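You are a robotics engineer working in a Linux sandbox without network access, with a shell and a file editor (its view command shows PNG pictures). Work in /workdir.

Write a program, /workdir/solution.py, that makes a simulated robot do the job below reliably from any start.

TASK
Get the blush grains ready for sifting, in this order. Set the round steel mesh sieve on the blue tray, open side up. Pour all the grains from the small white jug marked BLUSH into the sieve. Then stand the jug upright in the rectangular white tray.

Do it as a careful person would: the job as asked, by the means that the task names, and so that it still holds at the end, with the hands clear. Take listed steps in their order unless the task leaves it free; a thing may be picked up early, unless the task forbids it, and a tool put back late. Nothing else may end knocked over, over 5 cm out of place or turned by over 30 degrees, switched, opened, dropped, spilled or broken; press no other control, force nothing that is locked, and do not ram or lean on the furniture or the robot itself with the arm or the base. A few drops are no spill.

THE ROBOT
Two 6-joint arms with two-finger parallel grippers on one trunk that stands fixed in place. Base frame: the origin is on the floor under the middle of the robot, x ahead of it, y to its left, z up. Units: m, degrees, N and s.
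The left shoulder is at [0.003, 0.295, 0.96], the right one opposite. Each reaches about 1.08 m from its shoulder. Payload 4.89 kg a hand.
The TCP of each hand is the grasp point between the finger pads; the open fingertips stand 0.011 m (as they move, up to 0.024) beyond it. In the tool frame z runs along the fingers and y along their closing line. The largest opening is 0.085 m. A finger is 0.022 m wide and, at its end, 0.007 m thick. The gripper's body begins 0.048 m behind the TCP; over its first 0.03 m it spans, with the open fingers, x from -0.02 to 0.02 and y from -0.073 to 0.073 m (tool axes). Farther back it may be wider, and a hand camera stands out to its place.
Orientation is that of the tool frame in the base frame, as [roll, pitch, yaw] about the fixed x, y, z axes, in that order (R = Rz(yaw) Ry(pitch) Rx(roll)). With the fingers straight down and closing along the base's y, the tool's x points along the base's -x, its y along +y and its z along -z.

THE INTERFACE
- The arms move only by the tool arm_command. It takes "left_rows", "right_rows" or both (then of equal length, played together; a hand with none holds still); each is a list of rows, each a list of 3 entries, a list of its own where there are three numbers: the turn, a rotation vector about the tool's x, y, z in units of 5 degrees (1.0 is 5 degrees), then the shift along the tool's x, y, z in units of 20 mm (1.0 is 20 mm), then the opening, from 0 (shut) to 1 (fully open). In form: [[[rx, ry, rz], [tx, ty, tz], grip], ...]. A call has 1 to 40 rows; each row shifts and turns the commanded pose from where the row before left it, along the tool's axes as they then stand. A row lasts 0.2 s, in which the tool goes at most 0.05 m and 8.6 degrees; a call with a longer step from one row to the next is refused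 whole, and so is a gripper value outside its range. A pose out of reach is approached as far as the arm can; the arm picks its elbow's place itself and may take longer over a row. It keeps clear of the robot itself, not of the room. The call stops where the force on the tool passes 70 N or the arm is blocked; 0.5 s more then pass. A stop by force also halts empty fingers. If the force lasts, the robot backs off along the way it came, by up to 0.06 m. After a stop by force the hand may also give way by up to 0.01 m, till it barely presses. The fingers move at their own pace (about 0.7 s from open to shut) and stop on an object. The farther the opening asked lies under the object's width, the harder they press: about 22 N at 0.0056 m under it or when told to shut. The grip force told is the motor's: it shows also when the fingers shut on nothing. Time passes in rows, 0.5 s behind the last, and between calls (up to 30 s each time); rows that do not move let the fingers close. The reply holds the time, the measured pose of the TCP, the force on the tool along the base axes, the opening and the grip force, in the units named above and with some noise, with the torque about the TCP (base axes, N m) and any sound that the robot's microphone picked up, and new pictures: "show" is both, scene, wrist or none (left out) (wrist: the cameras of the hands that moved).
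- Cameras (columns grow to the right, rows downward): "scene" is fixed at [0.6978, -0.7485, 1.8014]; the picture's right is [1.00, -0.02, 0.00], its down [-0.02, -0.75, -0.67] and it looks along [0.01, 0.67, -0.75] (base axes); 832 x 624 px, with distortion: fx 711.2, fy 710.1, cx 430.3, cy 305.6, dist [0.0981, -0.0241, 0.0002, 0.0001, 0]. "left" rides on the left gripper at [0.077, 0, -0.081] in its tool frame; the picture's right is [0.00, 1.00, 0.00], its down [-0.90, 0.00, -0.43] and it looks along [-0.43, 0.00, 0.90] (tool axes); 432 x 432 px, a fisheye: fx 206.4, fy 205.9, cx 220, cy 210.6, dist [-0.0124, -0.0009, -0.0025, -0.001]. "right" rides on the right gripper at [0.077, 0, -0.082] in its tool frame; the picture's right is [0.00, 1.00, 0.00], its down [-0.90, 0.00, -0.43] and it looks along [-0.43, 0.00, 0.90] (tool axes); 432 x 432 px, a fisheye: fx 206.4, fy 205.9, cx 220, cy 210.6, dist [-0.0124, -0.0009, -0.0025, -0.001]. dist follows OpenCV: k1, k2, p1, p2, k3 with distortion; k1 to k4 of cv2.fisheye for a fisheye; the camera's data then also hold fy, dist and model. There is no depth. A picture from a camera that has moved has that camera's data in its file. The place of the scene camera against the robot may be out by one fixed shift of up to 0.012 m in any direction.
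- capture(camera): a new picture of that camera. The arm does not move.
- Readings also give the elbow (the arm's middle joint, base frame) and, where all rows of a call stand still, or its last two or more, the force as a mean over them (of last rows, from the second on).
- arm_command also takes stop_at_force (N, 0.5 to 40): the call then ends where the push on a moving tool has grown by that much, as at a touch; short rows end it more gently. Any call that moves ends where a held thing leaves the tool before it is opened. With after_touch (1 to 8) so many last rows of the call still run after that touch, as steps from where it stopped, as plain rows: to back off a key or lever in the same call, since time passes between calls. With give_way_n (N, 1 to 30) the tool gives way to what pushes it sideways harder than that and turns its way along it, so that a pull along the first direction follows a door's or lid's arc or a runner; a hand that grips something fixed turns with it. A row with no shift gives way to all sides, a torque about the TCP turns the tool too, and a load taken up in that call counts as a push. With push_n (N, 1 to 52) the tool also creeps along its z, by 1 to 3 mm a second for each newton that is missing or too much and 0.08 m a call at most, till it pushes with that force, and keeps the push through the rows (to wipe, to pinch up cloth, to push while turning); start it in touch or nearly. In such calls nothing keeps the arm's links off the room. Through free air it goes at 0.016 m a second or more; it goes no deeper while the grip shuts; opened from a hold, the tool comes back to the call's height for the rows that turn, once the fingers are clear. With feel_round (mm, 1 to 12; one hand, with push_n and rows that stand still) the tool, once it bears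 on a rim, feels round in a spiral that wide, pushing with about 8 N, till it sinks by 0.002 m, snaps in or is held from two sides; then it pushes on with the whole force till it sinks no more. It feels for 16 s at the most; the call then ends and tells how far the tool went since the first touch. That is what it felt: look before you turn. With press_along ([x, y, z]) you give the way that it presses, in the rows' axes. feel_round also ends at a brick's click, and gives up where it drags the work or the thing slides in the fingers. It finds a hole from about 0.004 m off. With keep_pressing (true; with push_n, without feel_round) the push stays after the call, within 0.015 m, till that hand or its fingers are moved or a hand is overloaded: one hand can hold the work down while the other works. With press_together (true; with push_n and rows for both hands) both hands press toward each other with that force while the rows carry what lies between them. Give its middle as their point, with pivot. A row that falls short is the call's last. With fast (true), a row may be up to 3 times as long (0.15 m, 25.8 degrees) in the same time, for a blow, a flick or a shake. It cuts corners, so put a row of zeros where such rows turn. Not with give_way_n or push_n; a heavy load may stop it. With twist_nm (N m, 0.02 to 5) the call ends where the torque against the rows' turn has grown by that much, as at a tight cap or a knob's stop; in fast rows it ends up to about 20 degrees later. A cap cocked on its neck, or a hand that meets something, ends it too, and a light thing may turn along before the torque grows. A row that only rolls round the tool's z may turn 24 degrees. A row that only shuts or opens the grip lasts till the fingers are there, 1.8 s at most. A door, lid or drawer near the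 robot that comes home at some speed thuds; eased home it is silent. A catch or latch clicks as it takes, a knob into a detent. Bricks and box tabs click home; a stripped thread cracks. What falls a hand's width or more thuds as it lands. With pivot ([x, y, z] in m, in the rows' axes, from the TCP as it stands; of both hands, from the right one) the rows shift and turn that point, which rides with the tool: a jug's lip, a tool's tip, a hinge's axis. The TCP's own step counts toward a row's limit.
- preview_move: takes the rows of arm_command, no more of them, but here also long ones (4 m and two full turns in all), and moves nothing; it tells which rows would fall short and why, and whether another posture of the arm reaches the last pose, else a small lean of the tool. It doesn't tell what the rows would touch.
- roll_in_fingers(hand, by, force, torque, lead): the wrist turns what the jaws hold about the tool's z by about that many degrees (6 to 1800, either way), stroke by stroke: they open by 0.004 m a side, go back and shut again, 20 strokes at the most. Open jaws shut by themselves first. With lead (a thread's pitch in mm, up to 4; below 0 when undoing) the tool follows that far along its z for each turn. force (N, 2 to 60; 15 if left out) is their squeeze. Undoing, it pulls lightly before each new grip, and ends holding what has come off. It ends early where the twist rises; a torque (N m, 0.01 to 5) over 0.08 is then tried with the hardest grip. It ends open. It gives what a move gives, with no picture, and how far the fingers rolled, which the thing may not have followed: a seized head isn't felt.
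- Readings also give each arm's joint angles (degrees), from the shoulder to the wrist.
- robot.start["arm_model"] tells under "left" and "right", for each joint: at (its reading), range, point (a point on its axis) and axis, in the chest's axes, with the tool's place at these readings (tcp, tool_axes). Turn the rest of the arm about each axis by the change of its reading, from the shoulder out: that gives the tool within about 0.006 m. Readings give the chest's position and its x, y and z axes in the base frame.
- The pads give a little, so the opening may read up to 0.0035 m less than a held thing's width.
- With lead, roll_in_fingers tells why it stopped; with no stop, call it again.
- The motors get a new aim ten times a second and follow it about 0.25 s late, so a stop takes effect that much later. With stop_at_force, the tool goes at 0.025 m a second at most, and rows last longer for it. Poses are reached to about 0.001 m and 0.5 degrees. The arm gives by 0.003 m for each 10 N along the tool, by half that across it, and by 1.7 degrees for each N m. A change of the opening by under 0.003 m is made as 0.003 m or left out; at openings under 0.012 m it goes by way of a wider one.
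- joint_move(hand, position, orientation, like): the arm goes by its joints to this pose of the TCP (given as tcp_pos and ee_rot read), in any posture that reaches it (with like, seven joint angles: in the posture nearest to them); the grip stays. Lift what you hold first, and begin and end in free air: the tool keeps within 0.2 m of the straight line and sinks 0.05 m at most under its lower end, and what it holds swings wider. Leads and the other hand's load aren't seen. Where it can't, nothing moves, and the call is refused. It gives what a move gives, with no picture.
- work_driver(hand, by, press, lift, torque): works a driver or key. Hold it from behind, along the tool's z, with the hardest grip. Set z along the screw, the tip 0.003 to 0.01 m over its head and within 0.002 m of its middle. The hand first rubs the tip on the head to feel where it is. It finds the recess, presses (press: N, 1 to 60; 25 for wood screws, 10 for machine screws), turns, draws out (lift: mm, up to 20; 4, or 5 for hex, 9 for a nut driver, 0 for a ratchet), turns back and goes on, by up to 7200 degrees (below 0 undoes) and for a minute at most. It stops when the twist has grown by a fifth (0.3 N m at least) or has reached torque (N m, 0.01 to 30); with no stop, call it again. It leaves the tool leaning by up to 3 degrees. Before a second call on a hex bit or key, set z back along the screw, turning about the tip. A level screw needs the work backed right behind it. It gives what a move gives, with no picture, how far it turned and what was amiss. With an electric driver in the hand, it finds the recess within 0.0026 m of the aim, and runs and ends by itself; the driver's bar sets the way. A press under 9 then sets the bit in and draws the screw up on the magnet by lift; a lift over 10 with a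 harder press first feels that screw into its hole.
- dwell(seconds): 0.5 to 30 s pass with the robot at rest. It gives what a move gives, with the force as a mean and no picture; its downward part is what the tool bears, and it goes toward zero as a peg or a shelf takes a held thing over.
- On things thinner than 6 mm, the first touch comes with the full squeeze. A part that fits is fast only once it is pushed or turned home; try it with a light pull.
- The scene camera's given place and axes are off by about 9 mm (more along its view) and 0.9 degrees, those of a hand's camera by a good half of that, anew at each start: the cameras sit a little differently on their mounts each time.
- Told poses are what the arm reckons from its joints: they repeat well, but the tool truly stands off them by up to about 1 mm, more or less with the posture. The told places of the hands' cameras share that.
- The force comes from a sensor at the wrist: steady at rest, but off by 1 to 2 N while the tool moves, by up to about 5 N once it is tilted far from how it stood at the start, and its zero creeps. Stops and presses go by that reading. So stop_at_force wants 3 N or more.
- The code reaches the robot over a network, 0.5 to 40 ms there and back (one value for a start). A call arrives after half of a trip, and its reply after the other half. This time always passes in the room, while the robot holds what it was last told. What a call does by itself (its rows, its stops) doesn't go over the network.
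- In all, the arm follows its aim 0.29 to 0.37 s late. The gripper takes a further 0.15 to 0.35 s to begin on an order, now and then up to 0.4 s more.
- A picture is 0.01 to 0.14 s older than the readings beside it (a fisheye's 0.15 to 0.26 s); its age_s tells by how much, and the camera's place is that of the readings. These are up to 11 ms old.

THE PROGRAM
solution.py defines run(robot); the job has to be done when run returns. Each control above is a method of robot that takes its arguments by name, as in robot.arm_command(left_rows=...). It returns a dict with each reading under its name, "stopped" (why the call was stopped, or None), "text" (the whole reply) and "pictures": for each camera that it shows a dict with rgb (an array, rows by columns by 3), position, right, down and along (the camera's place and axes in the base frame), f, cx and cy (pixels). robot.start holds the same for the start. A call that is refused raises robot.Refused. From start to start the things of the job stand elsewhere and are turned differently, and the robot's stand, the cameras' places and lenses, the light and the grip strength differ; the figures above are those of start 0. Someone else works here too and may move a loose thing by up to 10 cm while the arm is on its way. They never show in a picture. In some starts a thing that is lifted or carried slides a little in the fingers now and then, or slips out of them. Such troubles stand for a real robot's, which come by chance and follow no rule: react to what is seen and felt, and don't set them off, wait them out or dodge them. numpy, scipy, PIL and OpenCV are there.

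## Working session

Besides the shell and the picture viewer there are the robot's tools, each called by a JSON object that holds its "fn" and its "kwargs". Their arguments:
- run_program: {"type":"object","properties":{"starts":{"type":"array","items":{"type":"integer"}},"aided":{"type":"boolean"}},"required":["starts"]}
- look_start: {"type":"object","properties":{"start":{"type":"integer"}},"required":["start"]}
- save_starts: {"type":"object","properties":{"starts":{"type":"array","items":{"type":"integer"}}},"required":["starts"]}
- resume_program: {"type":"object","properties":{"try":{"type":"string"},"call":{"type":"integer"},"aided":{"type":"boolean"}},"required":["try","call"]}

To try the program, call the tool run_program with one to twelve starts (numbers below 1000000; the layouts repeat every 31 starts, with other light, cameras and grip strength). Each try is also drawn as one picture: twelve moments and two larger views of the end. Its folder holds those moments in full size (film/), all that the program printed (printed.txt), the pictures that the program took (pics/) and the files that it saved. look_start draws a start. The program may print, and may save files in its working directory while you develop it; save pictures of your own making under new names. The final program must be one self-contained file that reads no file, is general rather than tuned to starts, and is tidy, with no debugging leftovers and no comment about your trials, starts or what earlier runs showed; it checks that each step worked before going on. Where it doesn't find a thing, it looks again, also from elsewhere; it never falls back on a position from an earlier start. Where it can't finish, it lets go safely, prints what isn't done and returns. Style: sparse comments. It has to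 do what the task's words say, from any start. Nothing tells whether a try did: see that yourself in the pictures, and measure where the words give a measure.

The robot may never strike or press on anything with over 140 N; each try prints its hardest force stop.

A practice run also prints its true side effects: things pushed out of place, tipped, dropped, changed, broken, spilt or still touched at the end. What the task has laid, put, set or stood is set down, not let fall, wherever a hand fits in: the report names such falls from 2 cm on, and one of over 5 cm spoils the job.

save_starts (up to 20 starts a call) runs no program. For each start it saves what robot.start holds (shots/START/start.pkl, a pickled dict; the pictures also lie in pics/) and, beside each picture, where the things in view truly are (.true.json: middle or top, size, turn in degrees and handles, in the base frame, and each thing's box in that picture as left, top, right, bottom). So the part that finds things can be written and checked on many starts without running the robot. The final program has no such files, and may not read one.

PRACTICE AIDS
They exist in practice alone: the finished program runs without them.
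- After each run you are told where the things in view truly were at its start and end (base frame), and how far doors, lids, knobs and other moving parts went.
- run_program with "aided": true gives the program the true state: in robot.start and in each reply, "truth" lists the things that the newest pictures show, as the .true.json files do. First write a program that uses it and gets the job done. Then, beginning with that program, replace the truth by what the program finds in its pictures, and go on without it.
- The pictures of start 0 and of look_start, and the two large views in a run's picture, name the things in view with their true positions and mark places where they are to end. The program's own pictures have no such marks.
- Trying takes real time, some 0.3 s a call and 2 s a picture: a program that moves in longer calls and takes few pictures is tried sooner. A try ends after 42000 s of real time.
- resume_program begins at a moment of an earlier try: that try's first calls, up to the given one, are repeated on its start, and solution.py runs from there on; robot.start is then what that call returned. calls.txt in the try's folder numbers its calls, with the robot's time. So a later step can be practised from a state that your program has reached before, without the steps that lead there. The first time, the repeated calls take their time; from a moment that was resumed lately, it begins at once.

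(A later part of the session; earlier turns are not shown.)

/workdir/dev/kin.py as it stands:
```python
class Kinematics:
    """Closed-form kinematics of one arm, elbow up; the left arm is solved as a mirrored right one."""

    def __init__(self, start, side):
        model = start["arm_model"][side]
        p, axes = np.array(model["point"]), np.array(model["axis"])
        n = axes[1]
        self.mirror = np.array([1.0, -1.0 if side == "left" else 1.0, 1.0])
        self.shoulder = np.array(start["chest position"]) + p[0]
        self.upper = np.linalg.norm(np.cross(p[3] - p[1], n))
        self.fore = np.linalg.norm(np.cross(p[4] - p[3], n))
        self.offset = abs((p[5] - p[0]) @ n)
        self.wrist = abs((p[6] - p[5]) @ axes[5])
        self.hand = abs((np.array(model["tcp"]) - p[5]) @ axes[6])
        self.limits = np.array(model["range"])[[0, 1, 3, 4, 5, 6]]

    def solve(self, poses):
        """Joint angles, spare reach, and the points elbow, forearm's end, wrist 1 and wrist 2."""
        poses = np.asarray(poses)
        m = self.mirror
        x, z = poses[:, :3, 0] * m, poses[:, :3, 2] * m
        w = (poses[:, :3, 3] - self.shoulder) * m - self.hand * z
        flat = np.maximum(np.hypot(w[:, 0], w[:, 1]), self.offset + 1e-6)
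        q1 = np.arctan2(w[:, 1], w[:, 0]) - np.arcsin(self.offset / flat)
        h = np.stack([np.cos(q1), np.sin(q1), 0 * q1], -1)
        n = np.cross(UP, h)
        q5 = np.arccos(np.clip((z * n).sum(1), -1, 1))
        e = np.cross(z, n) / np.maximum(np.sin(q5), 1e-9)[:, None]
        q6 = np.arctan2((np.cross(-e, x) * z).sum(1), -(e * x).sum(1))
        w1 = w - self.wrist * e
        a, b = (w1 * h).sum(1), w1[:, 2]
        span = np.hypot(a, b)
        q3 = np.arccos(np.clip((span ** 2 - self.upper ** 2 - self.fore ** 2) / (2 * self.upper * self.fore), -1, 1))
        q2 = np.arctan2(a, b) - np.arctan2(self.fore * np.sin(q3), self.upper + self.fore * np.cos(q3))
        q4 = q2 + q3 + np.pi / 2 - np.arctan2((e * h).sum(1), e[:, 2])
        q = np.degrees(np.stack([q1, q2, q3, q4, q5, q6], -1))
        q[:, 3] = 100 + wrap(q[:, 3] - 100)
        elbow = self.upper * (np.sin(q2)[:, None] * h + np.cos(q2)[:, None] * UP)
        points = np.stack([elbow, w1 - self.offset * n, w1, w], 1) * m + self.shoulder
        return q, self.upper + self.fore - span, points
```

```bash
cd /workdir && cat > dev/p1_base.py <<'EOF'
"""Set the sieve on the blue tray, pour the jug's grains into it, stand the jug in the white tray."""
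import itertools

import cv2
import numpy as np
from scipy import ndimage
from scipy.spatial.transform import Rotation, Slerp

UP = np.array([0.0, 0.0, 1.0])
SIDES = ("left", "right")

SIEVE_RADIUS, SIEVE_HEIGHT = 0.1, 0.05
JUG_RADIUS, JUG_HEIGHT = 0.03, 0.08
LIP = np.array([0.038, 0.0, JUG_HEIGHT])  # jug frame: origin under the axis, x toward the spout
HANDLE_GRIP = np.array([-0.062, 0.0, 0.062])
TRAYS = {"blue": (0.22, 0.17, 0.05), "white": (0.2, 0.16, 0.04)}
TRAY_FLOOR, TRAY_CORNER = 0.007, 0.016
CLUTTER_HEIGHT = 0.105


class Trouble(Exception):
    """A step went wrong; the job looks again and retries."""


# ---------------------------------------------------------------- geometry

def rot(axis, degrees):
    return Rotation.from_rotvec(np.multiply.outer(np.radians(degrees), np.asarray(axis, float))).as_matrix()


def frame(R, p):
    R, p = np.asarray(R, float), np.asarray(p, float)
    T = np.zeros(np.broadcast_shapes(R.shape[:-2], p.shape[:-1]) + (4, 4))
    T[..., :3, :3], T[..., :3, 3], T[..., 3, 3] = R, p, 1.0
    return T


def apply(T, points):
    return np.asarray(points) @ np.swapaxes(T[..., :3, :3], -1, -2) + T[..., None, :3, 3]


def moved(T, shift):
    return frame(T[..., :3, :3], T[..., :3, 3] + shift)


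def backed(T, distance):
    return moved(T, -distance * T[:3, 2])


def upright(x, y, z, yaw):
    return frame(rot(UP, yaw), [x, y, z])


def heading(degrees):
    a = np.radians(degrees)
    return np.stack([np.cos(a), np.sin(a), 0 * a], -1)


def bearing(v):
    return np.degrees(np.arctan2(v[1], v[0]))


def wrap(degrees):
    return (degrees + 180.0) % 360.0 - 180.0


def lean(T):
    return np.degrees(np.arccos(np.clip(T[2, 2], -1, 1)))


def apart(A, B):
    """Distance and angle between two poses."""
    turn = Rotation.from_matrix(A[:3, :3].T @ B[:3, :3]).magnitude()
    return np.linalg.norm(A[:3, 3] - B[:3, 3]), np.degrees(turn)


def tool_axes(azimuth, tilt=0.0, camera_ahead=False):
    """Fingers down and leaning by `tilt` toward `azimuth`, closing across that direction."""
    R = rot(UP, azimuth) @ rot([0, 1, 0], 180.0 - tilt)
    return R @ rot(UP, 180.0) if camera_ahead else R


def line(*stops, n=8):
    """Poses along straight legs through the stops."""
    stops = np.array(stops)
    return sample(stops, np.linspace(0, len(stops) - 1, n * (len(stops) - 1) + 1))


def sample(path, at):
    index = np.arange(len(path))
    at = np.clip(at, 0, index[-1])
    R = Slerp(index, Rotation.from_matrix(path[:, :3, :3]))(at).as_matrix()
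    return frame(R, np.stack([np.interp(at, index, path[:, k, 3]) for k in range(3)], -1))


class Kinematics:
    """Closed-form kinematics of one arm, elbow up; the left arm is solved as a mirrored right one."""

    def __init__(self, start, side):
        model = start["arm_model"][side]
        p, axes = np.array(model["point"]), np.array(model["axis"])
        self.mirror = np.array([1.0, -1.0 if side == "left" else 1.0, 1.0])
        self.shoulder = np.array(start["chest position"]) + p[0]
        self.upper = np.linalg.norm(np.cross(p[3] - p[1], axes[1]))
        self.fore = np.linalg.norm(np.cross(p[4] - p[3], axes[1]))
        self.offset = abs((p[5] - p[0]) @ axes[1])
        self.wrist = abs((p[6] - p[5]) @ axes[5])
        self.hand = abs((np.array(model["tcp"]) - p[5]) @ axes[6])
        self.limits = np.array(model["range"])[[0, 1, 3, 4, 5, 6]] + [4.0, -4.0]
        self.limits[4] = 22.0, 158.0  # away from the wrist's singular poses

    def solve(self, poses):
        """Joint angles, spare reach, and the points elbow, forearm's end, wrist 1 and wrist 2."""
        m = self.mirror
        x, z = poses[:, :3, 0] * m, poses[:, :3, 2] * m
        w2 = (poses[:, :3, 3] - self.shoulder) * m - self.hand * z
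        flat = np.maximum(np.hypot(w2[:, 0], w2[:, 1]), self.offset + 1e-6)
        q1 = np.arctan2(w2[:, 1], w2[:, 0]) - np.arcsin(self.offset / flat)
        h = heading(np.degrees(q1))
        n = np.cross(UP, h)
        q5 = np.arccos(np.clip((z * n).sum(1), -1, 1))
        e = np.cross(z, n) / np.maximum(np.sin(q5), 1e-9)[:, None]
        q6 = np.arctan2((np.cross(x, e) * z).sum(1), -(e * x).sum(1))
        w1 = w2 - self.wrist * e
        out, up = (w1 * h).sum(1), w1[:, 2]
        span = np.hypot(out, up)
        q3 = np.arccos(np.clip((span ** 2 - self.upper ** 2 - self.fore ** 2) / (2 * self.upper * self.fore), -1, 1))
        q2 = np.arctan2(out, up) - np.arctan2(self.fore * np.sin(q3), self.upper + self.fore * np.cos(q3))
        q4 = q2 + q3 + np.pi / 2 - np.arctan2((e * h).sum(1), e[:, 2])
        q = np.degrees(np.stack([q1, q2, q3, q4, q5, q6], -1))
        q[:, 3] = 100 + wrap(q[:, 3] - 100)
        elbow = self.upper * (np.sin(q2)[:, None] * h + np.cos(q2)[:, None] * UP)
        points = np.stack([elbow, w1 - self.offset * n, w1, w2], 1) * m + self.shoulder
        return q, self.upper + self.fore - span, points

    def poses(self, q):
        h = heading(q[:, 0])
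        n = np.cross(UP, h)
        _, q2, q3, q4, q5, q6 = np.radians(q).T[:, :, None]

        def link(a):
            return np.sin(a) * h + np.cos(a) * UP

        e = link(q2 + q3 - q4 + np.pi / 2)
        z = np.sin(q5) * np.cross(n, e) + np.cos(q5) * n
        x = -np.cos(q6) * e - np.sin(q6) * np.cross(z, e)
        p = self.upper * link(q2) + self.fore * link(q2 + q3) + self.offset * n + self.wrist * e + self.hand * z
        x, z = x * self.mirror, z * self.mirror
        return frame(np.stack([x, np.cross(z, x), z], -1), p * self.mirror + self.shoulder)
EOF
cat > dev/p3_plan.py <<'EOF'


# ---------------------------------------------------------------- planning

def ring_of_balls(radius, z, count, size):
    return np.c_[radius * heading(np.arange(count) * 360.0 / count) + z * UP, np.full(count, size)]


JUG_BALLS = np.vstack([ring_of_balls(0.024, z, 8, 0.007) for z in (0.007, 0.04, 0.073)]
                      + [[[0.034, 0, 0.076, 0.005], [-0.069, 0, 0.021, 0.008], [-0.05, 0, 0.021, 0.008]]])
SIEVE_BALLS = np.vstack([ring_of_balls(0.092, 0.008, 24, 0.008), ring_of_balls(0.05, 0.008, 8, 0.008)])


def hand_balls(opening):
    half = opening * 0.085 / 2
    finger = np.array([[0, half + 0.003, 0.019 - 0.3 * half, 0.011], [0, half + 0.005, -0.012, 0.013],
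                       [0, 0.6 * half + 0.028, -0.035, 0.019], [0, 0.2 * half + 0.045, -0.062, 0.021]])
    body = [[0, 0, -0.07, 0.028], [0, 0, -0.11, 0.044], [0, 0, -0.15, 0.043], [0, 0, -0.195, 0.044],
            [0, 0, -0.24, 0.05], [0, 0, -0.265, 0.046], [-0.047, 0.008, -0.092, 0.021], [-0.047, -0.008, -0.092, 0.021],
            [-0.047, 0, -0.115, 0.024], [0.085, 0, -0.093, 0.024], [0.055, 0, -0.115, 0.015]]
    return np.vstack([finger, finger * [1, -1, 1, 1], body])


def outline_distance(xy, pose, half, corner):
    """Signed distance from a rounded rectangle; with half == corner it is a circle."""
    d = np.abs((xy - pose[:2, 3]) @ pose[:2, :2]) - (np.asarray(half) - corner)
    return np.linalg.norm(np.maximum(d, 0), axis=-1) + np.minimum(d.max(-1), 0) - corner


def footprint(name, pose, xy):
    if name == "sieve":
        return outline_distance(xy, pose, (SIEVE_RADIUS,) * 2, SIEVE_RADIUS)
    if name == "jug":
        return np.minimum(outline_distance(xy, pose, (JUG_RADIUS,) * 2, JUG_RADIUS),
                          outline_distance(xy + 0.0195 * pose[:2, 0], pose, (0.0575, 0.007), 0.007))
    return outline_distance(xy, pose, np.array(TRAYS[name][:2]) / 2, TRAY_CORNER)


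class Room:
    """The bench, the things of the job, and whatever part of the bench has not been seen to be bare."""

    def __init__(self, bench, things, clutter):
        self.bench, self.things, self.clutter = bench, things, clutter

    def without(self, *names):
        return Room(self.bench, {k: v for k, v in self.things.items() if k not in names}, self.clutter)

    def gap(self, points):
        xy, z = points[..., :2], points[..., 2]

        def prism(distance, top):
            above = z - top
            return np.hypot(np.maximum(distance, 0), np.maximum(above, 0)) + np.minimum(np.maximum(distance, above), 0)

        x, y = xy[..., 0], xy[..., 1]
        gaps = [z - self.bench + 0.02, prism(self.clutter(xy), self.bench + CLUTTER_HEIGHT),
                # the back of the bench: a wall, a shelf overhead and tall apparatus at both ends
                1.19 - x, np.maximum(0.9 - x, self.bench + 0.5 - z), np.maximum(0.8 - x, 0.58 - np.abs(y))]
        for name, pose in self.things.items():
            d, foot = footprint(name, pose, xy), pose[2, 3]
            if name == "jug":
                gaps.append(prism(d, foot + JUG_HEIGHT))
            elif name == "sieve":
                gaps += [prism(np.abs(d), foot + SIEVE_HEIGHT), prism(d, foot + 0.005)]
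            else:
                gaps.append(prism(np.abs(d + 0.007) - 0.007, foot + TRAYS[name][2]))
        return np.min(gaps, 0)


class Planner:
    def __init__(self, kinematics):
        self.kin = kinematics

    def reaches(self, path):
        q, spare, _ = self.kin.solve(path)
        inside = (q > self.kin.limits[:, 0]).all() and (q < self.kin.limits[:, 1]).all()
        return inside and spare.min() > 0.003 and np.abs(np.diff(q, axis=0)).max(initial=0) < 40

    def clearance(self, path, room, opening=0.15, load=None):
        """Least gap between the room and the arm with its load (balls in the tool frame); -1 if out of reach."""
        if not self.reaches(path):
            return -1.0
        elbow, end, w1, w2 = np.moveaxis(self.kin.solve(path)[2], 1, 0)
        links = [elbow + (end - elbow) * s for s in (0.2, 0.4, 0.55, 0.7, 0.85, 1.0)]
        links += [end + (w1 - end) * s for s in (-0.15, 0.35, 0.7, 1.0)] + [w1 + (w2 - w1) * s for s in (-0.2, 0.5)]
        balls = hand_balls(opening) if load is None else np.vstack([hand_balls(opening), load])
        return min((room.gap(np.stack(links, 1)) - 0.05).min(), (room.gap(apply(path, balls[:, :3])) - balls[:, 3]).min())

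    def travel(self, A, B, room, opening):
        """A free path for the empty hand."""
        ready = frame(tool_axes(0), self.kin.shoulder + [0.45, 0, 0.22])
        high = room.bench + 0.2
        raised = [moved(T, max(high - T[2, 3], 0.03) * UP) for T in (A, B)]
        for stops in ([A, B], [A, raised[0], B], [A, raised[1], B], [A, *raised, B], [A, ready, B],
                      [A, backed(A, 0.08), ready, B], [A, raised[0], ready, raised[1], B]):
            q, spare, _ = self.kin.solve(np.array(stops))
            if spare.min() < 0:
                continue
            path = self.kin.poses(np.vstack([q[:1]] + [np.linspace(a, b, 25)[1:] for a, b in zip(q, q[1:])]))
            ends = min(self.clearance(path[i:i + 1], room, opening) for i in (0, len(path) - 1))
            if self.clearance(path, room, opening) > max(min(0.02, ends - 0.003), -0.02):
                return path
        return None

    def swing(self, A, B, hold, balls, room, pivot=np.zeros(3), tilt_from=0.0, tilt_to=1.0):
        """A free tool path that takes a held thing from A to B, turning it about the vertical."""
        s = np.linspace(0, 1, 41)
        w = np.clip((s - tilt_from) / (tilt_to - tilt_from), 0, 1)
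        short = wrap(bearing(B[:3, 1]) - bearing(A[:3, 1]))
        rest = Rotation.from_matrix(A[:3, :3].T @ rot(UP, -short) @ B[:3, :3]).as_rotvec()
        a, b = apply(A, pivot)[0], apply(B, pivot)[0]
        straight = a + s[:, None] * (b - a)
        straight[:, 2] = a[2] + w * (b[2] - a[2])
        inward = (self.kin.shoulder - straight) * [1, 1, 0]
        inward *= (np.sin(np.pi * s) / np.linalg.norm(inward, axis=1))[:, None]
        load = carried(hold, balls)
        for turn in (short, short - np.copysign(360, short)):
            R = rot(UP, s * turn) @ A[:3, :3] @ Rotation.from_rotvec(w[:, None] * rest).as_matrix()
            for bow in (0.0, 0.05, 0.1, 0.17, 0.25):
                path = frame(R, straight + bow * inward - R @ pivot) @ hold
                if self.clearance(path, room, load=load) > 0.006:
                    return path
        return None

    def transfer(self, A, B, hold, balls, room, heights):
        """Lift from A, swing, and come to hover over B, at the lowest of the heights that is free."""
        for height in heights:
            up, over = (moved(T, (height - T[2, 3]) * UP) for T in (A, B))
            lift, lower = line(A, up) @ hold, line(over, B) @ hold
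            if min(self.clearance(leg, room) for leg in (lift, lower)) > 0.003:
                path = self.swing(up, over, hold, balls, room)
                if path is not None:
                    return np.vstack([lift, path[1:]])
        return None

    def tipping(self, spot, azimuth, angles, hold):
        """Tool poses that keep the lip over the spot, as low as the tipped jug allows."""
        R = rot(UP, azimuth) @ rot([0, 1, 0], angles)
        sag = np.maximum(JUG_HEIGHT * np.cos(np.radians(angles)), 0.0)
        return frame(R, spot + sag[:, None] * UP - R @ LIP) @ hold

    def pours(self, start, hold, room):
        """Yields (path to the sieve, tipping angles, tipping path), the gentlest first."""
        sieve = room.things["sieve"][:3, 3]
        toward = (self.kin.shoulder - sieve) * [1, 1, 0]
        toward /= np.linalg.norm(toward)
        jug, load, options = start @ np.linalg.inv(hold), carried(hold, JUG_BALLS), []
        for azimuth, first, (short, rise) in itertools.product(
                range(0, 360, 10), (10, 30, 45, 60), ((0.0, 0.015), (0.025, 0.015), (0.0, 0.03), (0.03, 0.03))):
            turn = abs(wrap(azimuth - bearing(jug[:3, 0])))
            options.append((first / 15 + short / 0.02 + rise / 0.008 + turn / 90, azimuth, first, short, rise))
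        for _, azimuth, first, short, rise in sorted(options):
            spot = sieve + short * toward + (SIEVE_HEIGHT + rise) * UP - 0.012 * heading(azimuth)
            angles = np.append(np.arange(first, POUR_ANGLE, 4.0), POUR_ANGLE)
            tip = self.tipping(spot, azimuth, angles, hold)
            if self.clearance(tip, room, load=load) < 0.009:
                continue
            path = self.swing(jug, tip[0] @ np.linalg.inv(hold), hold, JUG_BALLS, room, LIP, tilt_from=0.5)
            if path is not None:
                yield path, angles, tip

    def stands(self, hold, room):
        """Poses of the jug in the white tray that the arm can reach, the roomiest first."""
        tray, load, found = room.things["white"], carried(hold, JUG_BALLS), []
        away = bearing(tray[:3, 3] - self.kin.shoulder)
        for turn, short in itertools.product(range(-60, 61, 5), (0.0, 0.01, 0.02, 0.03, 0.04)):
            foot = tray[:3, 3] + TRAY_FLOOR * UP + 0.0195 * heading(away + turn) - short * heading(away)
            jug = upright(*foot, away + turn)
            down = line(moved(jug, 0.05 * UP), jug, n=3) @ hold
            if not self.reaches(down):
                continue
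            gap = min(self.clearance(down, room, 0.35, load), self.clearance(retreat(down[-1]), room, 0.35))
            if gap > 0.004:
                spare = self.kin.solve(down)[1].min()
                found.append((min(gap, 0.015) + min(spare, 0.02) / 2 - short / 8 - abs(turn) * 1e-5, jug))
        return [jug for _, jug in sorted(found, key=lambda f: -f[0])]

    def to_tray(self, start, hold, room, stands):
        """A path to just over one of the stands, and that stand."""
        jug = start @ np.linalg.inv(hold)
        for stand in stands[:12]:
            over = moved(stand, 0.05 * UP)
            for short, height in itertools.product((0.0, 0.03, 0.06), (0.125, 0.14)):
                high = moved(stand, (room.bench + height - stand[2, 3]) * UP - short * stand[:3, 0])
                down = line(high, over) @ hold
                if self.clearance(down, room, load=carried(hold, JUG_BALLS)) > 0.004:
                    path = self.swing(jug, high, hold, JUG_BALLS, room, LIP, tilt_to=0.5)
                    if path is not None:
                        return np.vstack([path, down[1:]]), stand
        return None

    def can_take(self, grasp, room, margin=0.008):
        return self.clearance(retreat(grasp), room, 0.45) > margin

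    def jug_grasp(self, jug, room, full):
        """A hold on the handle, camera over the mouth, with which the rest of the job can be done."""
        for tilt, skew in itertools.product((40, 35, 45, 30, 50), (0, 8, -8, 14, -14)):
            hold = frame(tool_axes(0, tilt, True), HANDLE_GRIP)
            grasp = jug @ frame(tool_axes(skew, tilt, True), HANDLE_GRIP)
            lifted = moved(grasp, LIFT * UP)
            if not (self.can_take(grasp, room) and self.clearance(line(grasp, lifted), room) > 0.008):
                continue
            stands = self.stands(hold, room)
            if not stands:
                continue
            ends = (tip[0] for _, _, tip in itertools.islice(self.pours(lifted, hold, room), 3)) if full else [lifted]
            if any(self.to_tray(end, hold, room, stands) for end in ends):
                return grasp
        return None

    def sieve_grasps(self, sieve, target, room):
        """Yields (effort, grasp) for pinches of the wall with which the sieve gets to the target."""
        toward = bearing(self.kin.shoulder - sieve[:3, 3])
        for around, tilt, ahead in itertools.product(range(-180, 180, 15), (0, 15, -15), (False, True)):
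            spot = sieve[:3, 3] + (SIEVE_RADIUS - 0.0005) * heading(toward + around) + (SIEVE_HEIGHT - 0.011) * UP
            grasp = frame(tool_axes(toward + around + 90, tilt, ahead), spot)
            if not self.can_take(grasp, room):
                continue
            over = moved(grasp, target - sieve[:3, 3] + 0.03 * UP)
            path = line(grasp, moved(grasp, (over[2, 3] - grasp[2, 3]) * UP), over)
            if self.clearance(path, room) > 0.008:
                q, spare, _ = self.kin.solve(path)
                yield abs(around) / 90 + abs(tilt) / 10 + np.abs(q[:, 5]).max() / 200 + max(0.06 - spare.min(), 0) * 30, grasp


def carried(hold, balls):
    return np.c_[apply(np.linalg.inv(hold), balls[:, :3]), balls[:, 3]]


def retreat(grasp):
    return line(grasp, backed(grasp, APPROACH), n=4)
EOF
sed -i 's/^CLUTTER_HEIGHT = 0.105/CLUTTER_HEIGHT = 0.105\nAPPROACH, LIFT = 0.07, 0.125\nPOUR_ANGLE = 125.0/' dev/p1_base.py
cat > dev/test_plan.py <<'EOF'
import sys,time; sys.path.insert(0,'/workdir/dev')
from util import load
exec(open('/workdir/dev/p1_base.py').read()); exec(open('/workdir/dev/p3_plan.py').read())
def things_of(t):
    def P(n,z=0.88): return upright(*t[n]['centre'][:2],z,t[n]['yaw'])
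    j=P('blush jug'); j=moved(j,0.0195*j[:3,0])
    return dict(sieve=P('test sieve'),blue=P('catch tray'),white=P('tray'),jug=j)
def fake(t):
    def f(xy):
        d=outline_distance(xy,upright(0.965,0.5,0,0),(0.15,0.1),0.01)
        if 'beaker' in t: d=np.minimum(d,np.linalg.norm(xy-t['beaker']['centre'][:2],axis=-1)-0.04)
        return d
    return f
if __name__=='__main__':
  for s in list(range(31))+[32,35,36,38]:
    d,t=load(s); th=things_of(t); t0=time.time()
    P={a:Planner(Kinematics(d,a)) for a in SIDES}
    room=Room(0.88,th,fake(t))
    tg=th['blue'][:3,3]+0.05*UP
    g=sorted([(e,a) for a in SIDES for e,_ in P[a].sieve_grasps(th['sieve'],tg,room.without('sieve'))])
    th['sieve']=upright(*tg,0); room=room.without('jug'); t1=time.time()
    G=P['left'].jug_grasp(th['jug'],room,True)
    msg='NONE'
    if G is not None:
        hold=np.linalg.inv(th['jug'])@G
        tilt=np.degrees(np.arccos(-G[2,2])); hold=frame(tool_axes(0,tilt,True),HANDLE_GRIP)
        path,ang,tip=next(P['left'].pours(moved(G,LIFT*UP),hold,room))
        J=tip[-1]@np.linalg.inv(hold); lip=apply(J,LIP)[0]-tg
        st=P['left'].stands(hold,room); r=P['left'].to_tray(tip[0],hold,room,st)
        msg=f"tilt {tilt:.0f} skew {wrap(bearing(G[:3,2])-bearing(th['jug'][:3,0])):.0f} first {ang[0]} az {bearing(J[:3,1])-90:.0f} lip {lip.round(3)} q5 {P['left'].kin.solve(tip)[0][-1,4]:.0f} stands {len(st)}"
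        if r: msg+=f" off {(r[1][:2,3]-0.0195*r[1][:2,0]-th['white'][:2,3]).round(3)} spare {P['left'].kin.solve(r[0])[1].min():.3f}"
    print(s,len(g),g[0][1],round(g[0][0],2),msg,f'{t1-t0:.1f} {time.time()-t1:.1f}s',flush=True)
EOF
python3 dev/test_plan.py
```

```text
0 91 right 0.5 tilt 40 skew 0 first 60.0 az -150 lip [0.01  0.006 0.065] q5 155 stands 21 off [-0.  0.] spare 0.014 0.3 0.6s
1 95 right 0.51 tilt 40 skew 0 first 60.0 az -250 lip [ 0.004 -0.011  0.065] q5 27 stands 45 off [0. 0.] spare 0.006 0.3 0.4s
2 136 right 0.52 NONE 0.3 0.0s
3 116 right 0.52 tilt 35 skew 0 first 45.0 az -260 lip [-0.016  0.006  0.065] q5 24 stands 11 off [-0.018  0.009] spare 0.012 0.3 2.9s
4 61 right 0.5 tilt 40 skew 0 first 10.0 az -170 lip [0.012 0.002 0.065] q5 137 stands 73 off [0. 0.] spare 0.004 0.2 0.4s
5 149 right 0.53 tilt 40 skew 0 first 10.0 az 60 lip [-0.006 -0.01   0.065] q5 27 stands 74 off [0. 0.] spare 0.051 0.3 0.5s
6 81 right 0.51 NONE 0.3 0.0s
7 133 right 0.51 tilt 40 skew 0 first 10.0 az -100 lip [0.002 0.012 0.065] q5 153 stands 38 off [0. 0.] spare 0.042 0.3 0.3s
8 174 right 0.51 tilt 40 skew 8 first 30.0 az -160 lip [0.011 0.004 0.065] q5 154 stands 42 off [0. 0.] spare 0.024 0.4 0.4s
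9 140 right 0.52 tilt 35 skew 0 first 30.0 az -160 lip [-0.01   0.017  0.065] q5 150 stands 31 off [0. 0.] spare 0.014 0.3 3.9s
10 166 left 0.4 tilt 40 skew 0 first 10.0 az -110 lip [-0.017  0.024  0.065] q5 158 stands 36 off [0. 0.] spare 0.021 0.4 0.4s
11 149 right 0.52 tilt 40 skew 0 first 10.0 az 60 lip [-0.006 -0.01   0.065] q5 29 stands 39 off [0. 0.] spare 0.018 0.3 0.4s
12 110 right 0.53 tilt 40 skew 0 first 60.0 az -250 lip [-0.016  0.003  0.065] q5 30 stands 41 0.3 0.8s
13 181 left 0.4 tilt 40 skew 0 first 10.0 az -110 lip [0.004 0.011 0.065] q5 157 stands 61 off [0. 0.] spare 0.192 0.4 0.4s
14 128 right 0.51 tilt 40 skew 0 first 10.0 az 60 lip [-0.006 -0.01   0.065] q5 23 stands 34 off [0. 0.] spare 0.026 0.3 0.5s
15 107 right 0.51 tilt 40 skew 0 first 60.0 az -250 lip [-0.017  0.002  0.065] q5 25 stands 44 off [0. 0.] spare 0.017 0.3 0.5s
16 165 left 0.4 tilt 40 skew 0 first 10.0 az 60 lip [-0.006 -0.01   0.065] q5 22 stands 40 off [0. 0.] spare 0.011 0.4 0.4s
17 177 left 0.49 tilt 40 skew 0 first 10.0 az 60 lip [-0.006 -0.01   0.065] q5 25 stands 61 off [0. 0.] spare 0.008 0.4 0.4s
18 175 left 0.4 tilt 40 skew -8 first 10.0 az 70 lip [-0.004 -0.011  0.065] q5 26 stands 42 off [0. 0.] spare 0.057 0.4 0.4s
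19 124 right 0.38 tilt 30 skew 0 first 60.0 az -180 lip [-0.009  0.013  0.065] q5 122 stands 26 off [0. 0.] spare 0.006 0.4 3.3s
20 94 right 0.5 tilt 40 skew 0 first 60.0 az -250 lip [ 0.004 -0.011  0.065] q5 26 stands 65 off [0. 0.] spare 0.024 0.3 0.5s
21 91 right 0.51 tilt 40 skew 0 first 60.0 az -240 lip [ 0.006 -0.01   0.065] q5 29 stands 46 off [0. 0.] spare 0.012 0.3 0.6s
22 154 left 0.4 tilt 40 skew 0 first 10.0 az 60 lip [-0.006 -0.01   0.065] q5 29 stands 59 off [0. 0.] spare 0.065 0.4 0.5s
23 97 right 0.51 tilt 40 skew 14 first 45.0 az -180 lip [0.012 0.    0.065] q5 135 stands 42 off [0. 0.] spare 0.006 0.2 0.4s
24 180 left 0.4 tilt 40 skew 0 first 10.0 az 60 lip [-0.006 -0.01   0.065] q5 25 stands 74 off [0. 0.] spare 0.010 0.4 0.4s
25 160 right 0.52 tilt 40 skew 0 first 10.0 az 70 lip [-0.025  0.002  0.065] q5 22 stands 81 off [-0.  0.] spare 0.063 0.4 0.5s
26 130 left 0.4 tilt 40 skew 0 first 45.0 az -150 lip [0.01  0.006 0.065] q5 157 stands 34 off [-0.  0.] spare 0.005 0.3 0.5s
27 167 right 0.51 tilt 40 skew 8 first 10.0 az 60 lip [-0.006 -0.01   0.065] q5 28 stands 42 off [0. 0.] spare 0.009 0.4 0.4s
28 75 right 0.51 tilt 40 skew 0 first 60.0 az -220 lip [ 0.009 -0.008  0.065] q5 63 stands 22 0.2 0.9s
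29 57 right 1.56 NONE 0.3 7.0s
30 104 right 0.53 tilt 40 skew 0 first 60.0 az -230 lip [ 0.008 -0.009  0.065] q5 51 stands 33 off [0. 0.] spare 0.008 0.3 0.4s
32 95 right 0.51 tilt 40 skew 0 first 60.0 az -230 lip [ 0.008 -0.009  0.065] q5 53 stands 45 off [0. 0.] spare 0.011 0.3 0.4s
35 61 right 0.5 tilt 40 skew 0 first 10.0 az -170 lip [0.012 0.002 0.065] q5 137 stands 73 off [0. 0.] spare 0.004 0.2 0.4s
36 149 right 0.53 NONE 0.3 0.0s
38 133 right 0.51 NONE 0.3 0.0s
```

```bash
cd /workdir && cat > dev/p4_body.py <<'EOF'


# ---------------------------------------------------------------- motion

class Body:
    """Moves the arms along paths of tool poses and keeps the newest readings."""

    def __init__(self, robot):
        self.robot, self.state = robot, robot.start
        self.kin = {side: Kinematics(robot.start, side) for side in SIDES}
        self.grip = {side: 1.0 for side in SIDES}

    def pose(self, side):
        R = Rotation.from_euler("xyz", self.state[side + "_ee_rot"], degrees=True).as_matrix()
        return frame(R, self.state[side + "_tcp_pos"])

    def opening(self, side):
        return self.state[side + "_opening"]

    def command(self, side, rows, **options):
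        try:
            self.state = self.robot.arm_command(**{side + "_rows": rows}, **options)
        except self.robot.Refused as refusal:
            raise Trouble(f"a move was refused: {refusal}")
        return self.state["stopped"]

    def set_grip(self, side, grip):
        self.grip[side] = float(grip)
        self.command(side, [[[0, 0, 0], [0, 0, 0], self.grip[side]]] * 2)

    def wait(self, seconds):
        self.state = self.robot.dwell(seconds=seconds)

    def follow(self, side, path, step=0.035, turn=6.0, touch=None):
        """Plays a path with gentle starts and stops. With `touch` (N), tells whether a touch ended it."""
        path = np.vstack([self.pose(side)[None], path])
        legs = np.linalg.inv(path[:-1]) @ path[1:]
        cost = np.max([np.linalg.norm(legs[:, :3, 3], axis=1) / step,
                       np.degrees(Rotation.from_matrix(legs[:, :3, :3]).magnitude()) / turn,
                       np.abs(np.diff(self.kin[side].solve(path)[0], axis=0)).max(1) / 9.0], 0)
        clock = np.append(0, np.cumsum(cost + 1e-6))
        calls = int(np.ceil(clock[-1] / 36))
        share = clock[-1] / calls
        count = int(np.ceil(share)) + 2
        speed = np.minimum(np.minimum(np.arange(count) + 1, count - np.arange(count)), 3.0)
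        while speed.max() * share / speed.sum() > 1.2:
            speed = np.insert(speed, len(speed) // 2, speed.max())
        for k in range(calls):
            marks = sample(path, np.interp(share * (k + np.cumsum(speed) / speed.sum()), clock, np.arange(len(path))))
            steps = np.linalg.inv(np.vstack([self.pose(side)[None], marks[:-1]])) @ marks
            turns = Rotation.from_matrix(steps[:, :3, :3]).as_rotvec(degrees=True) / 5
            rows = [[r.tolist(), (t / 0.02).tolist(), self.grip[side]] for r, t in zip(turns, steps[:, :3, 3])]
            stopped = self.command(side, rows, **({"stop_at_force": touch} if touch else {}))
            if stopped and touch:
                return True
            if stopped:
                raise Trouble(f"the {side} arm stopped: {stopped}")
            distance, angle = apart(self.pose(side), marks[-1])
            if distance > 0.01 or angle > 4:
                raise Trouble(f"the {side} arm fell short by {distance:.3f} m and {angle:.0f} degrees")
        return False

    def go(self, side, pose, **options):
        return self.follow(side, line(self.pose(side), pose), **options)
EOF
cat > dev/explore3.py <<'EOF'

import pickle
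def run(robot):
    B = Body(robot); P = {s: Planner(B.kin[s]) for s in SIDES}
    log = []; T = {}; th = {}
    def take(truth):
        for t in truth: T[t["name"]] = t
        def U(n): return upright(*T[n]["centre"][:2], T[n]["foot_top_z"][0], T[n]["yaw"])
        j = U("blush jug")
        th.update(sieve=U("test sieve"), blue=U("catch tray"), white=U("tray"), jug=moved(j, 0.0195 * j[:3, 0]))
    take(robot.start["truth"])
    def clutter(xy):
        d = outline_distance(xy, upright(0.965, 0.5, 0, 0), (0.15, 0.1), 0.01)
        if "beaker" in T: d = np.minimum(d, np.linalg.norm(xy - T["beaker"]["centre"][:2], axis=-1) - 0.04)
        return d
    room = Room(0.88, th, clutter)
    def shot(side, tag, name=None):
        c = robot.capture(camera=side); take(c["truth"])
        log.append(dict(tag=tag, side=side, state={k: v for k, v in B.state.items() if k not in ("pictures", "text")}, pic=c["pictures"][side], truth=dict(T)))
        if name:
            t = T[name]; s = side if side != "scene" else "left"
            print(tag, t["centre"], t["yaw"], "tilt", t["tilt"], "tcp", B.state[s + "_tcp_pos"], "F", B.state[s + "_force"], B.state[s + "_ft_torque"], "open", B.opening(s), B.state[s + "_gripper_force"], "t", B.state["t"])
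    def travel(side, goal):
        B.follow(side, P[side].travel(B.pose(side), goal, room, B.grip[side]))
    def park(side):
        travel(side, frame(tool_axes(0), B.kin[side].shoulder + B.kin[side].mirror * [0.33, -0.1, 0.25]))
    try:
        for s in SIDES:
            travel(s, frame(tool_axes(0), [0.7, 0.25 if s == "left" else -0.22, 1.2])); shot(s, "survey")
        shot("scene", "survey")
        side = "right"; park("left")
        while True:
            was = th["sieve"]; tg = th["blue"][:3, 3] + 0.05 * UP
            G = min(P[side].sieve_grasps(was, tg, room.without("sieve")), key=lambda g: g[0])[1]
            B.grip[side] = 0.45
            travel(side, backed(G, APPROACH)); shot(side, "sieve pre", "test sieve")
            if apart(was, th["sieve"])[0] < 0.003: break
        print("touch", B.go(side, G, touch=6)); B.wait(1.0); shot(side, "sieve at", "test sieve")
        B.set_grip(side, 0.0); hold = np.linalg.inv(th["sieve"]) @ G
        B.go(side, moved(G, 0.08 * UP), step=0.015); B.wait(1.0); shot(side, "sieve lifted", "test sieve")
        B.go(side, moved(G, tg - was[:3, 3] + 0.03 * UP), step=0.025); shot(side, "sieve over", "test sieve")
        tg = th["blue"][:3, 3] + 0.05 * UP
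        B.go(side, moved(B.pose(side), (tg - T["test sieve"]["centre"]) * [1, 1, 0]))
        print("touch", B.go(side, moved(B.pose(side), -0.038 * UP), step=0.004, touch=6), B.state["stopped"]); B.wait(1.0); shot(side, "sieve set", "test sieve")
        B.set_grip(side, 0.35); B.go(side, backed(B.pose(side), APPROACH)); shot(side, "sieve after", "test sieve")
        B.grip[side] = 1.0; park(side); side = "left"
        while True:
            was = th["jug"]
            G = P[side].jug_grasp(was, room.without("jug"), True)
            B.grip[side] = 0.45
            travel(side, backed(G, APPROACH)); shot(side, "jug pre", "blush jug")
            if apart(was, th["jug"])[0] < 0.003: break
        print("touch", B.go(side, G, touch=6)); B.wait(1.0); shot(side, "jug at", "blush jug")
        B.set_grip(side, 0.0); shot(side, "jug shut", "blush jug"); hold = np.linalg.inv(th["jug"]) @ G
        B.go(side, moved(G, LIFT * UP), step=0.015); B.wait(1.0); shot(side, "jug lifted", "blush jug")
        free = room.without("jug")
        path, angles, tip = next(P[side].pours(B.pose(side), hold, free))
        B.follow(side, path, 0.02, 4); shot(side, f"pour {angles[0]}", "blush jug")
        k0 = 0
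        for a in (70, 82, 90, 98, 106, 114, 125):
            k = int(np.argmin(abs(angles - a)))
            B.follow(side, tip[k0 + 1:k + 1], 0.01, 2); k0 = k; B.wait(1.0); shot(side, f"pour {angles[k]}", "blush jug")
        shot("scene", "poured")
        B.follow(side, tip[::-1], 0.02, 4); shot(side, "pour back", "blush jug")
        path, stand = P[side].to_tray(B.pose(side), hold, free, P[side].stands(hold, free))
        B.follow(side, path, 0.025, 5); shot(side, "jug over", "blush jug")
        print("touch", B.go(side, moved(stand @ hold, -0.01 * UP), step=0.004, touch=4), B.state["stopped"]); B.wait(1.0); shot(side, "jug set", "blush jug")
        B.set_grip(side, 0.35); B.go(side, backed(B.pose(side), APPROACH)); shot(side, "jug after", "blush jug")
        B.grip[side] = 1.0
        travel(side, frame(tool_axes(-20), th["sieve"][:3, 3] + [-0.02, 0.05, 0.17])); shot(side, "final")
    except Exception as e:
        import traceback; traceback.print_exc()
    pickle.dump(log, open("log.pkl", "wb"))
EOF
cat dev/p1_base.py dev/p3_plan.py dev/p4_body.py dev/explore3.py > solution.py
```

```text
(no output)
```

{"fn": "run_program", "kwargs": {"starts": [5], "aided": true}}

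```text
start 5: the program ran to its end; ended at 46 s after 27 calls; force stops 0; side effects: none; picture: runs/005_start5/film.png
truly, at the start (base frame, m): test sieve middle [0.655, -0.313, 0.905], turned 104.0 degrees; catch tray middle [0.689, 0.007, 0.905], turned 115.0 degrees; blush jug middle [0.627, 0.289, 0.92], turned -86.0 degrees; tray middle [0.965, 0.217, 0.9], turned 180.0 degrees
truly, at the end (base frame, m): test sieve middle [0.69, 0.007, 0.955], turned 109.0 degrees; catch tray middle [0.689, 0.007, 0.905], turned 115.0 degrees; blush jug middle [0.627, 0.289, 0.92], turned -86.0 degrees; tray middle [0.965, 0.217, 0.9], turned 180.0 degrees; beaker middle [0.593, 0.42, 0.925], turned -171.0 degrees; weighing dish middle [0.67, 0.61, 0.89], turned -180.0 degrees
truly, parts that move: stirrer plate stir dial turns from 0 (shut) to 180 (open) degrees: 0 at the start, 0 to 0 on the way, 0 at the end; stirrer plate heat dial turns from 270 (shut) to 0 (open) degrees: 270 at the start, 270 to 270 on the way, 270 at the end
sieve pre [0.677, -0.377, 0.905] 104.0 tilt 0 tcp [0.557, -0.3317, 0.989] F [0.3, -0.6, 0.8] [0.08, 0.04, 0.0] open 0.0385 0.0 t 15.0
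sieve pre [0.677, -0.377, 0.905] 104.0 tilt 0 tcp [0.5777, -0.3833, 0.9893] F [0.0, -0.1, 0.6] [0.01, 0.0, 0.0] open 0.0385 0.0 t 16.7
touch False
sieve at [0.677, -0.377, 0.905] 104.0 tilt 0 tcp [0.5778, -0.3839, 0.9192] F [0.3, -0.6, 1.0] [0.07, 0.05, 0.0] open 0.0385 0.1 t 21.8
sieve lifted [0.672, -0.368, 0.983] 109.0 tilt 1 tcp [0.5777, -0.3841, 0.9987] F [0.2, 0.0, -2.4] [-0.08, 0.35, -0.01] open 0.0029 28.5 t 27.4
sieve over [0.684, 0.015, 0.984] 109.0 tilt 1 tcp [0.5903, -0.0001, 0.9997] F [0.4, -1.2, -2.5] [0.1, 0.39, -0.02] open 0.0029 28.4 t 31.7
touch True stopped in row 12 (right hand): the force on the tool changed by as much as was asked; the commanded pose now lies on the row's line, as far along as the tool got
sieve set [0.69, 0.007, 0.955] 109.0 tilt 0 tcp [0.5954, -0.0085, 0.9694] F [-0.1, -0.7, -1.5] [0.08, 0.14, -0.01] open 0.0029 28.4 t 37.4
sieve after [0.69, 0.007, 0.955] 109.0 tilt 0 tcp [0.5954, -0.0085, 1.0388] F [0.3, -0.3, 0.5] [0.05, 0.04, -0.03] open 0.0299 0.0 t 40.7
Traceback (most recent call last):
  File "solution.py", line 497, in run
    travel(side, backed(G, APPROACH)); shot(side, "jug pre", "blush jug")
                 ~~~~~~^^^^^^^^^^^^^
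  File "solution.py", line 49, in backed
    return moved(T, -distance * T[:3, 2])
                                ~^^^^^^^
TypeError: 'NoneType' object is not subscriptable
```

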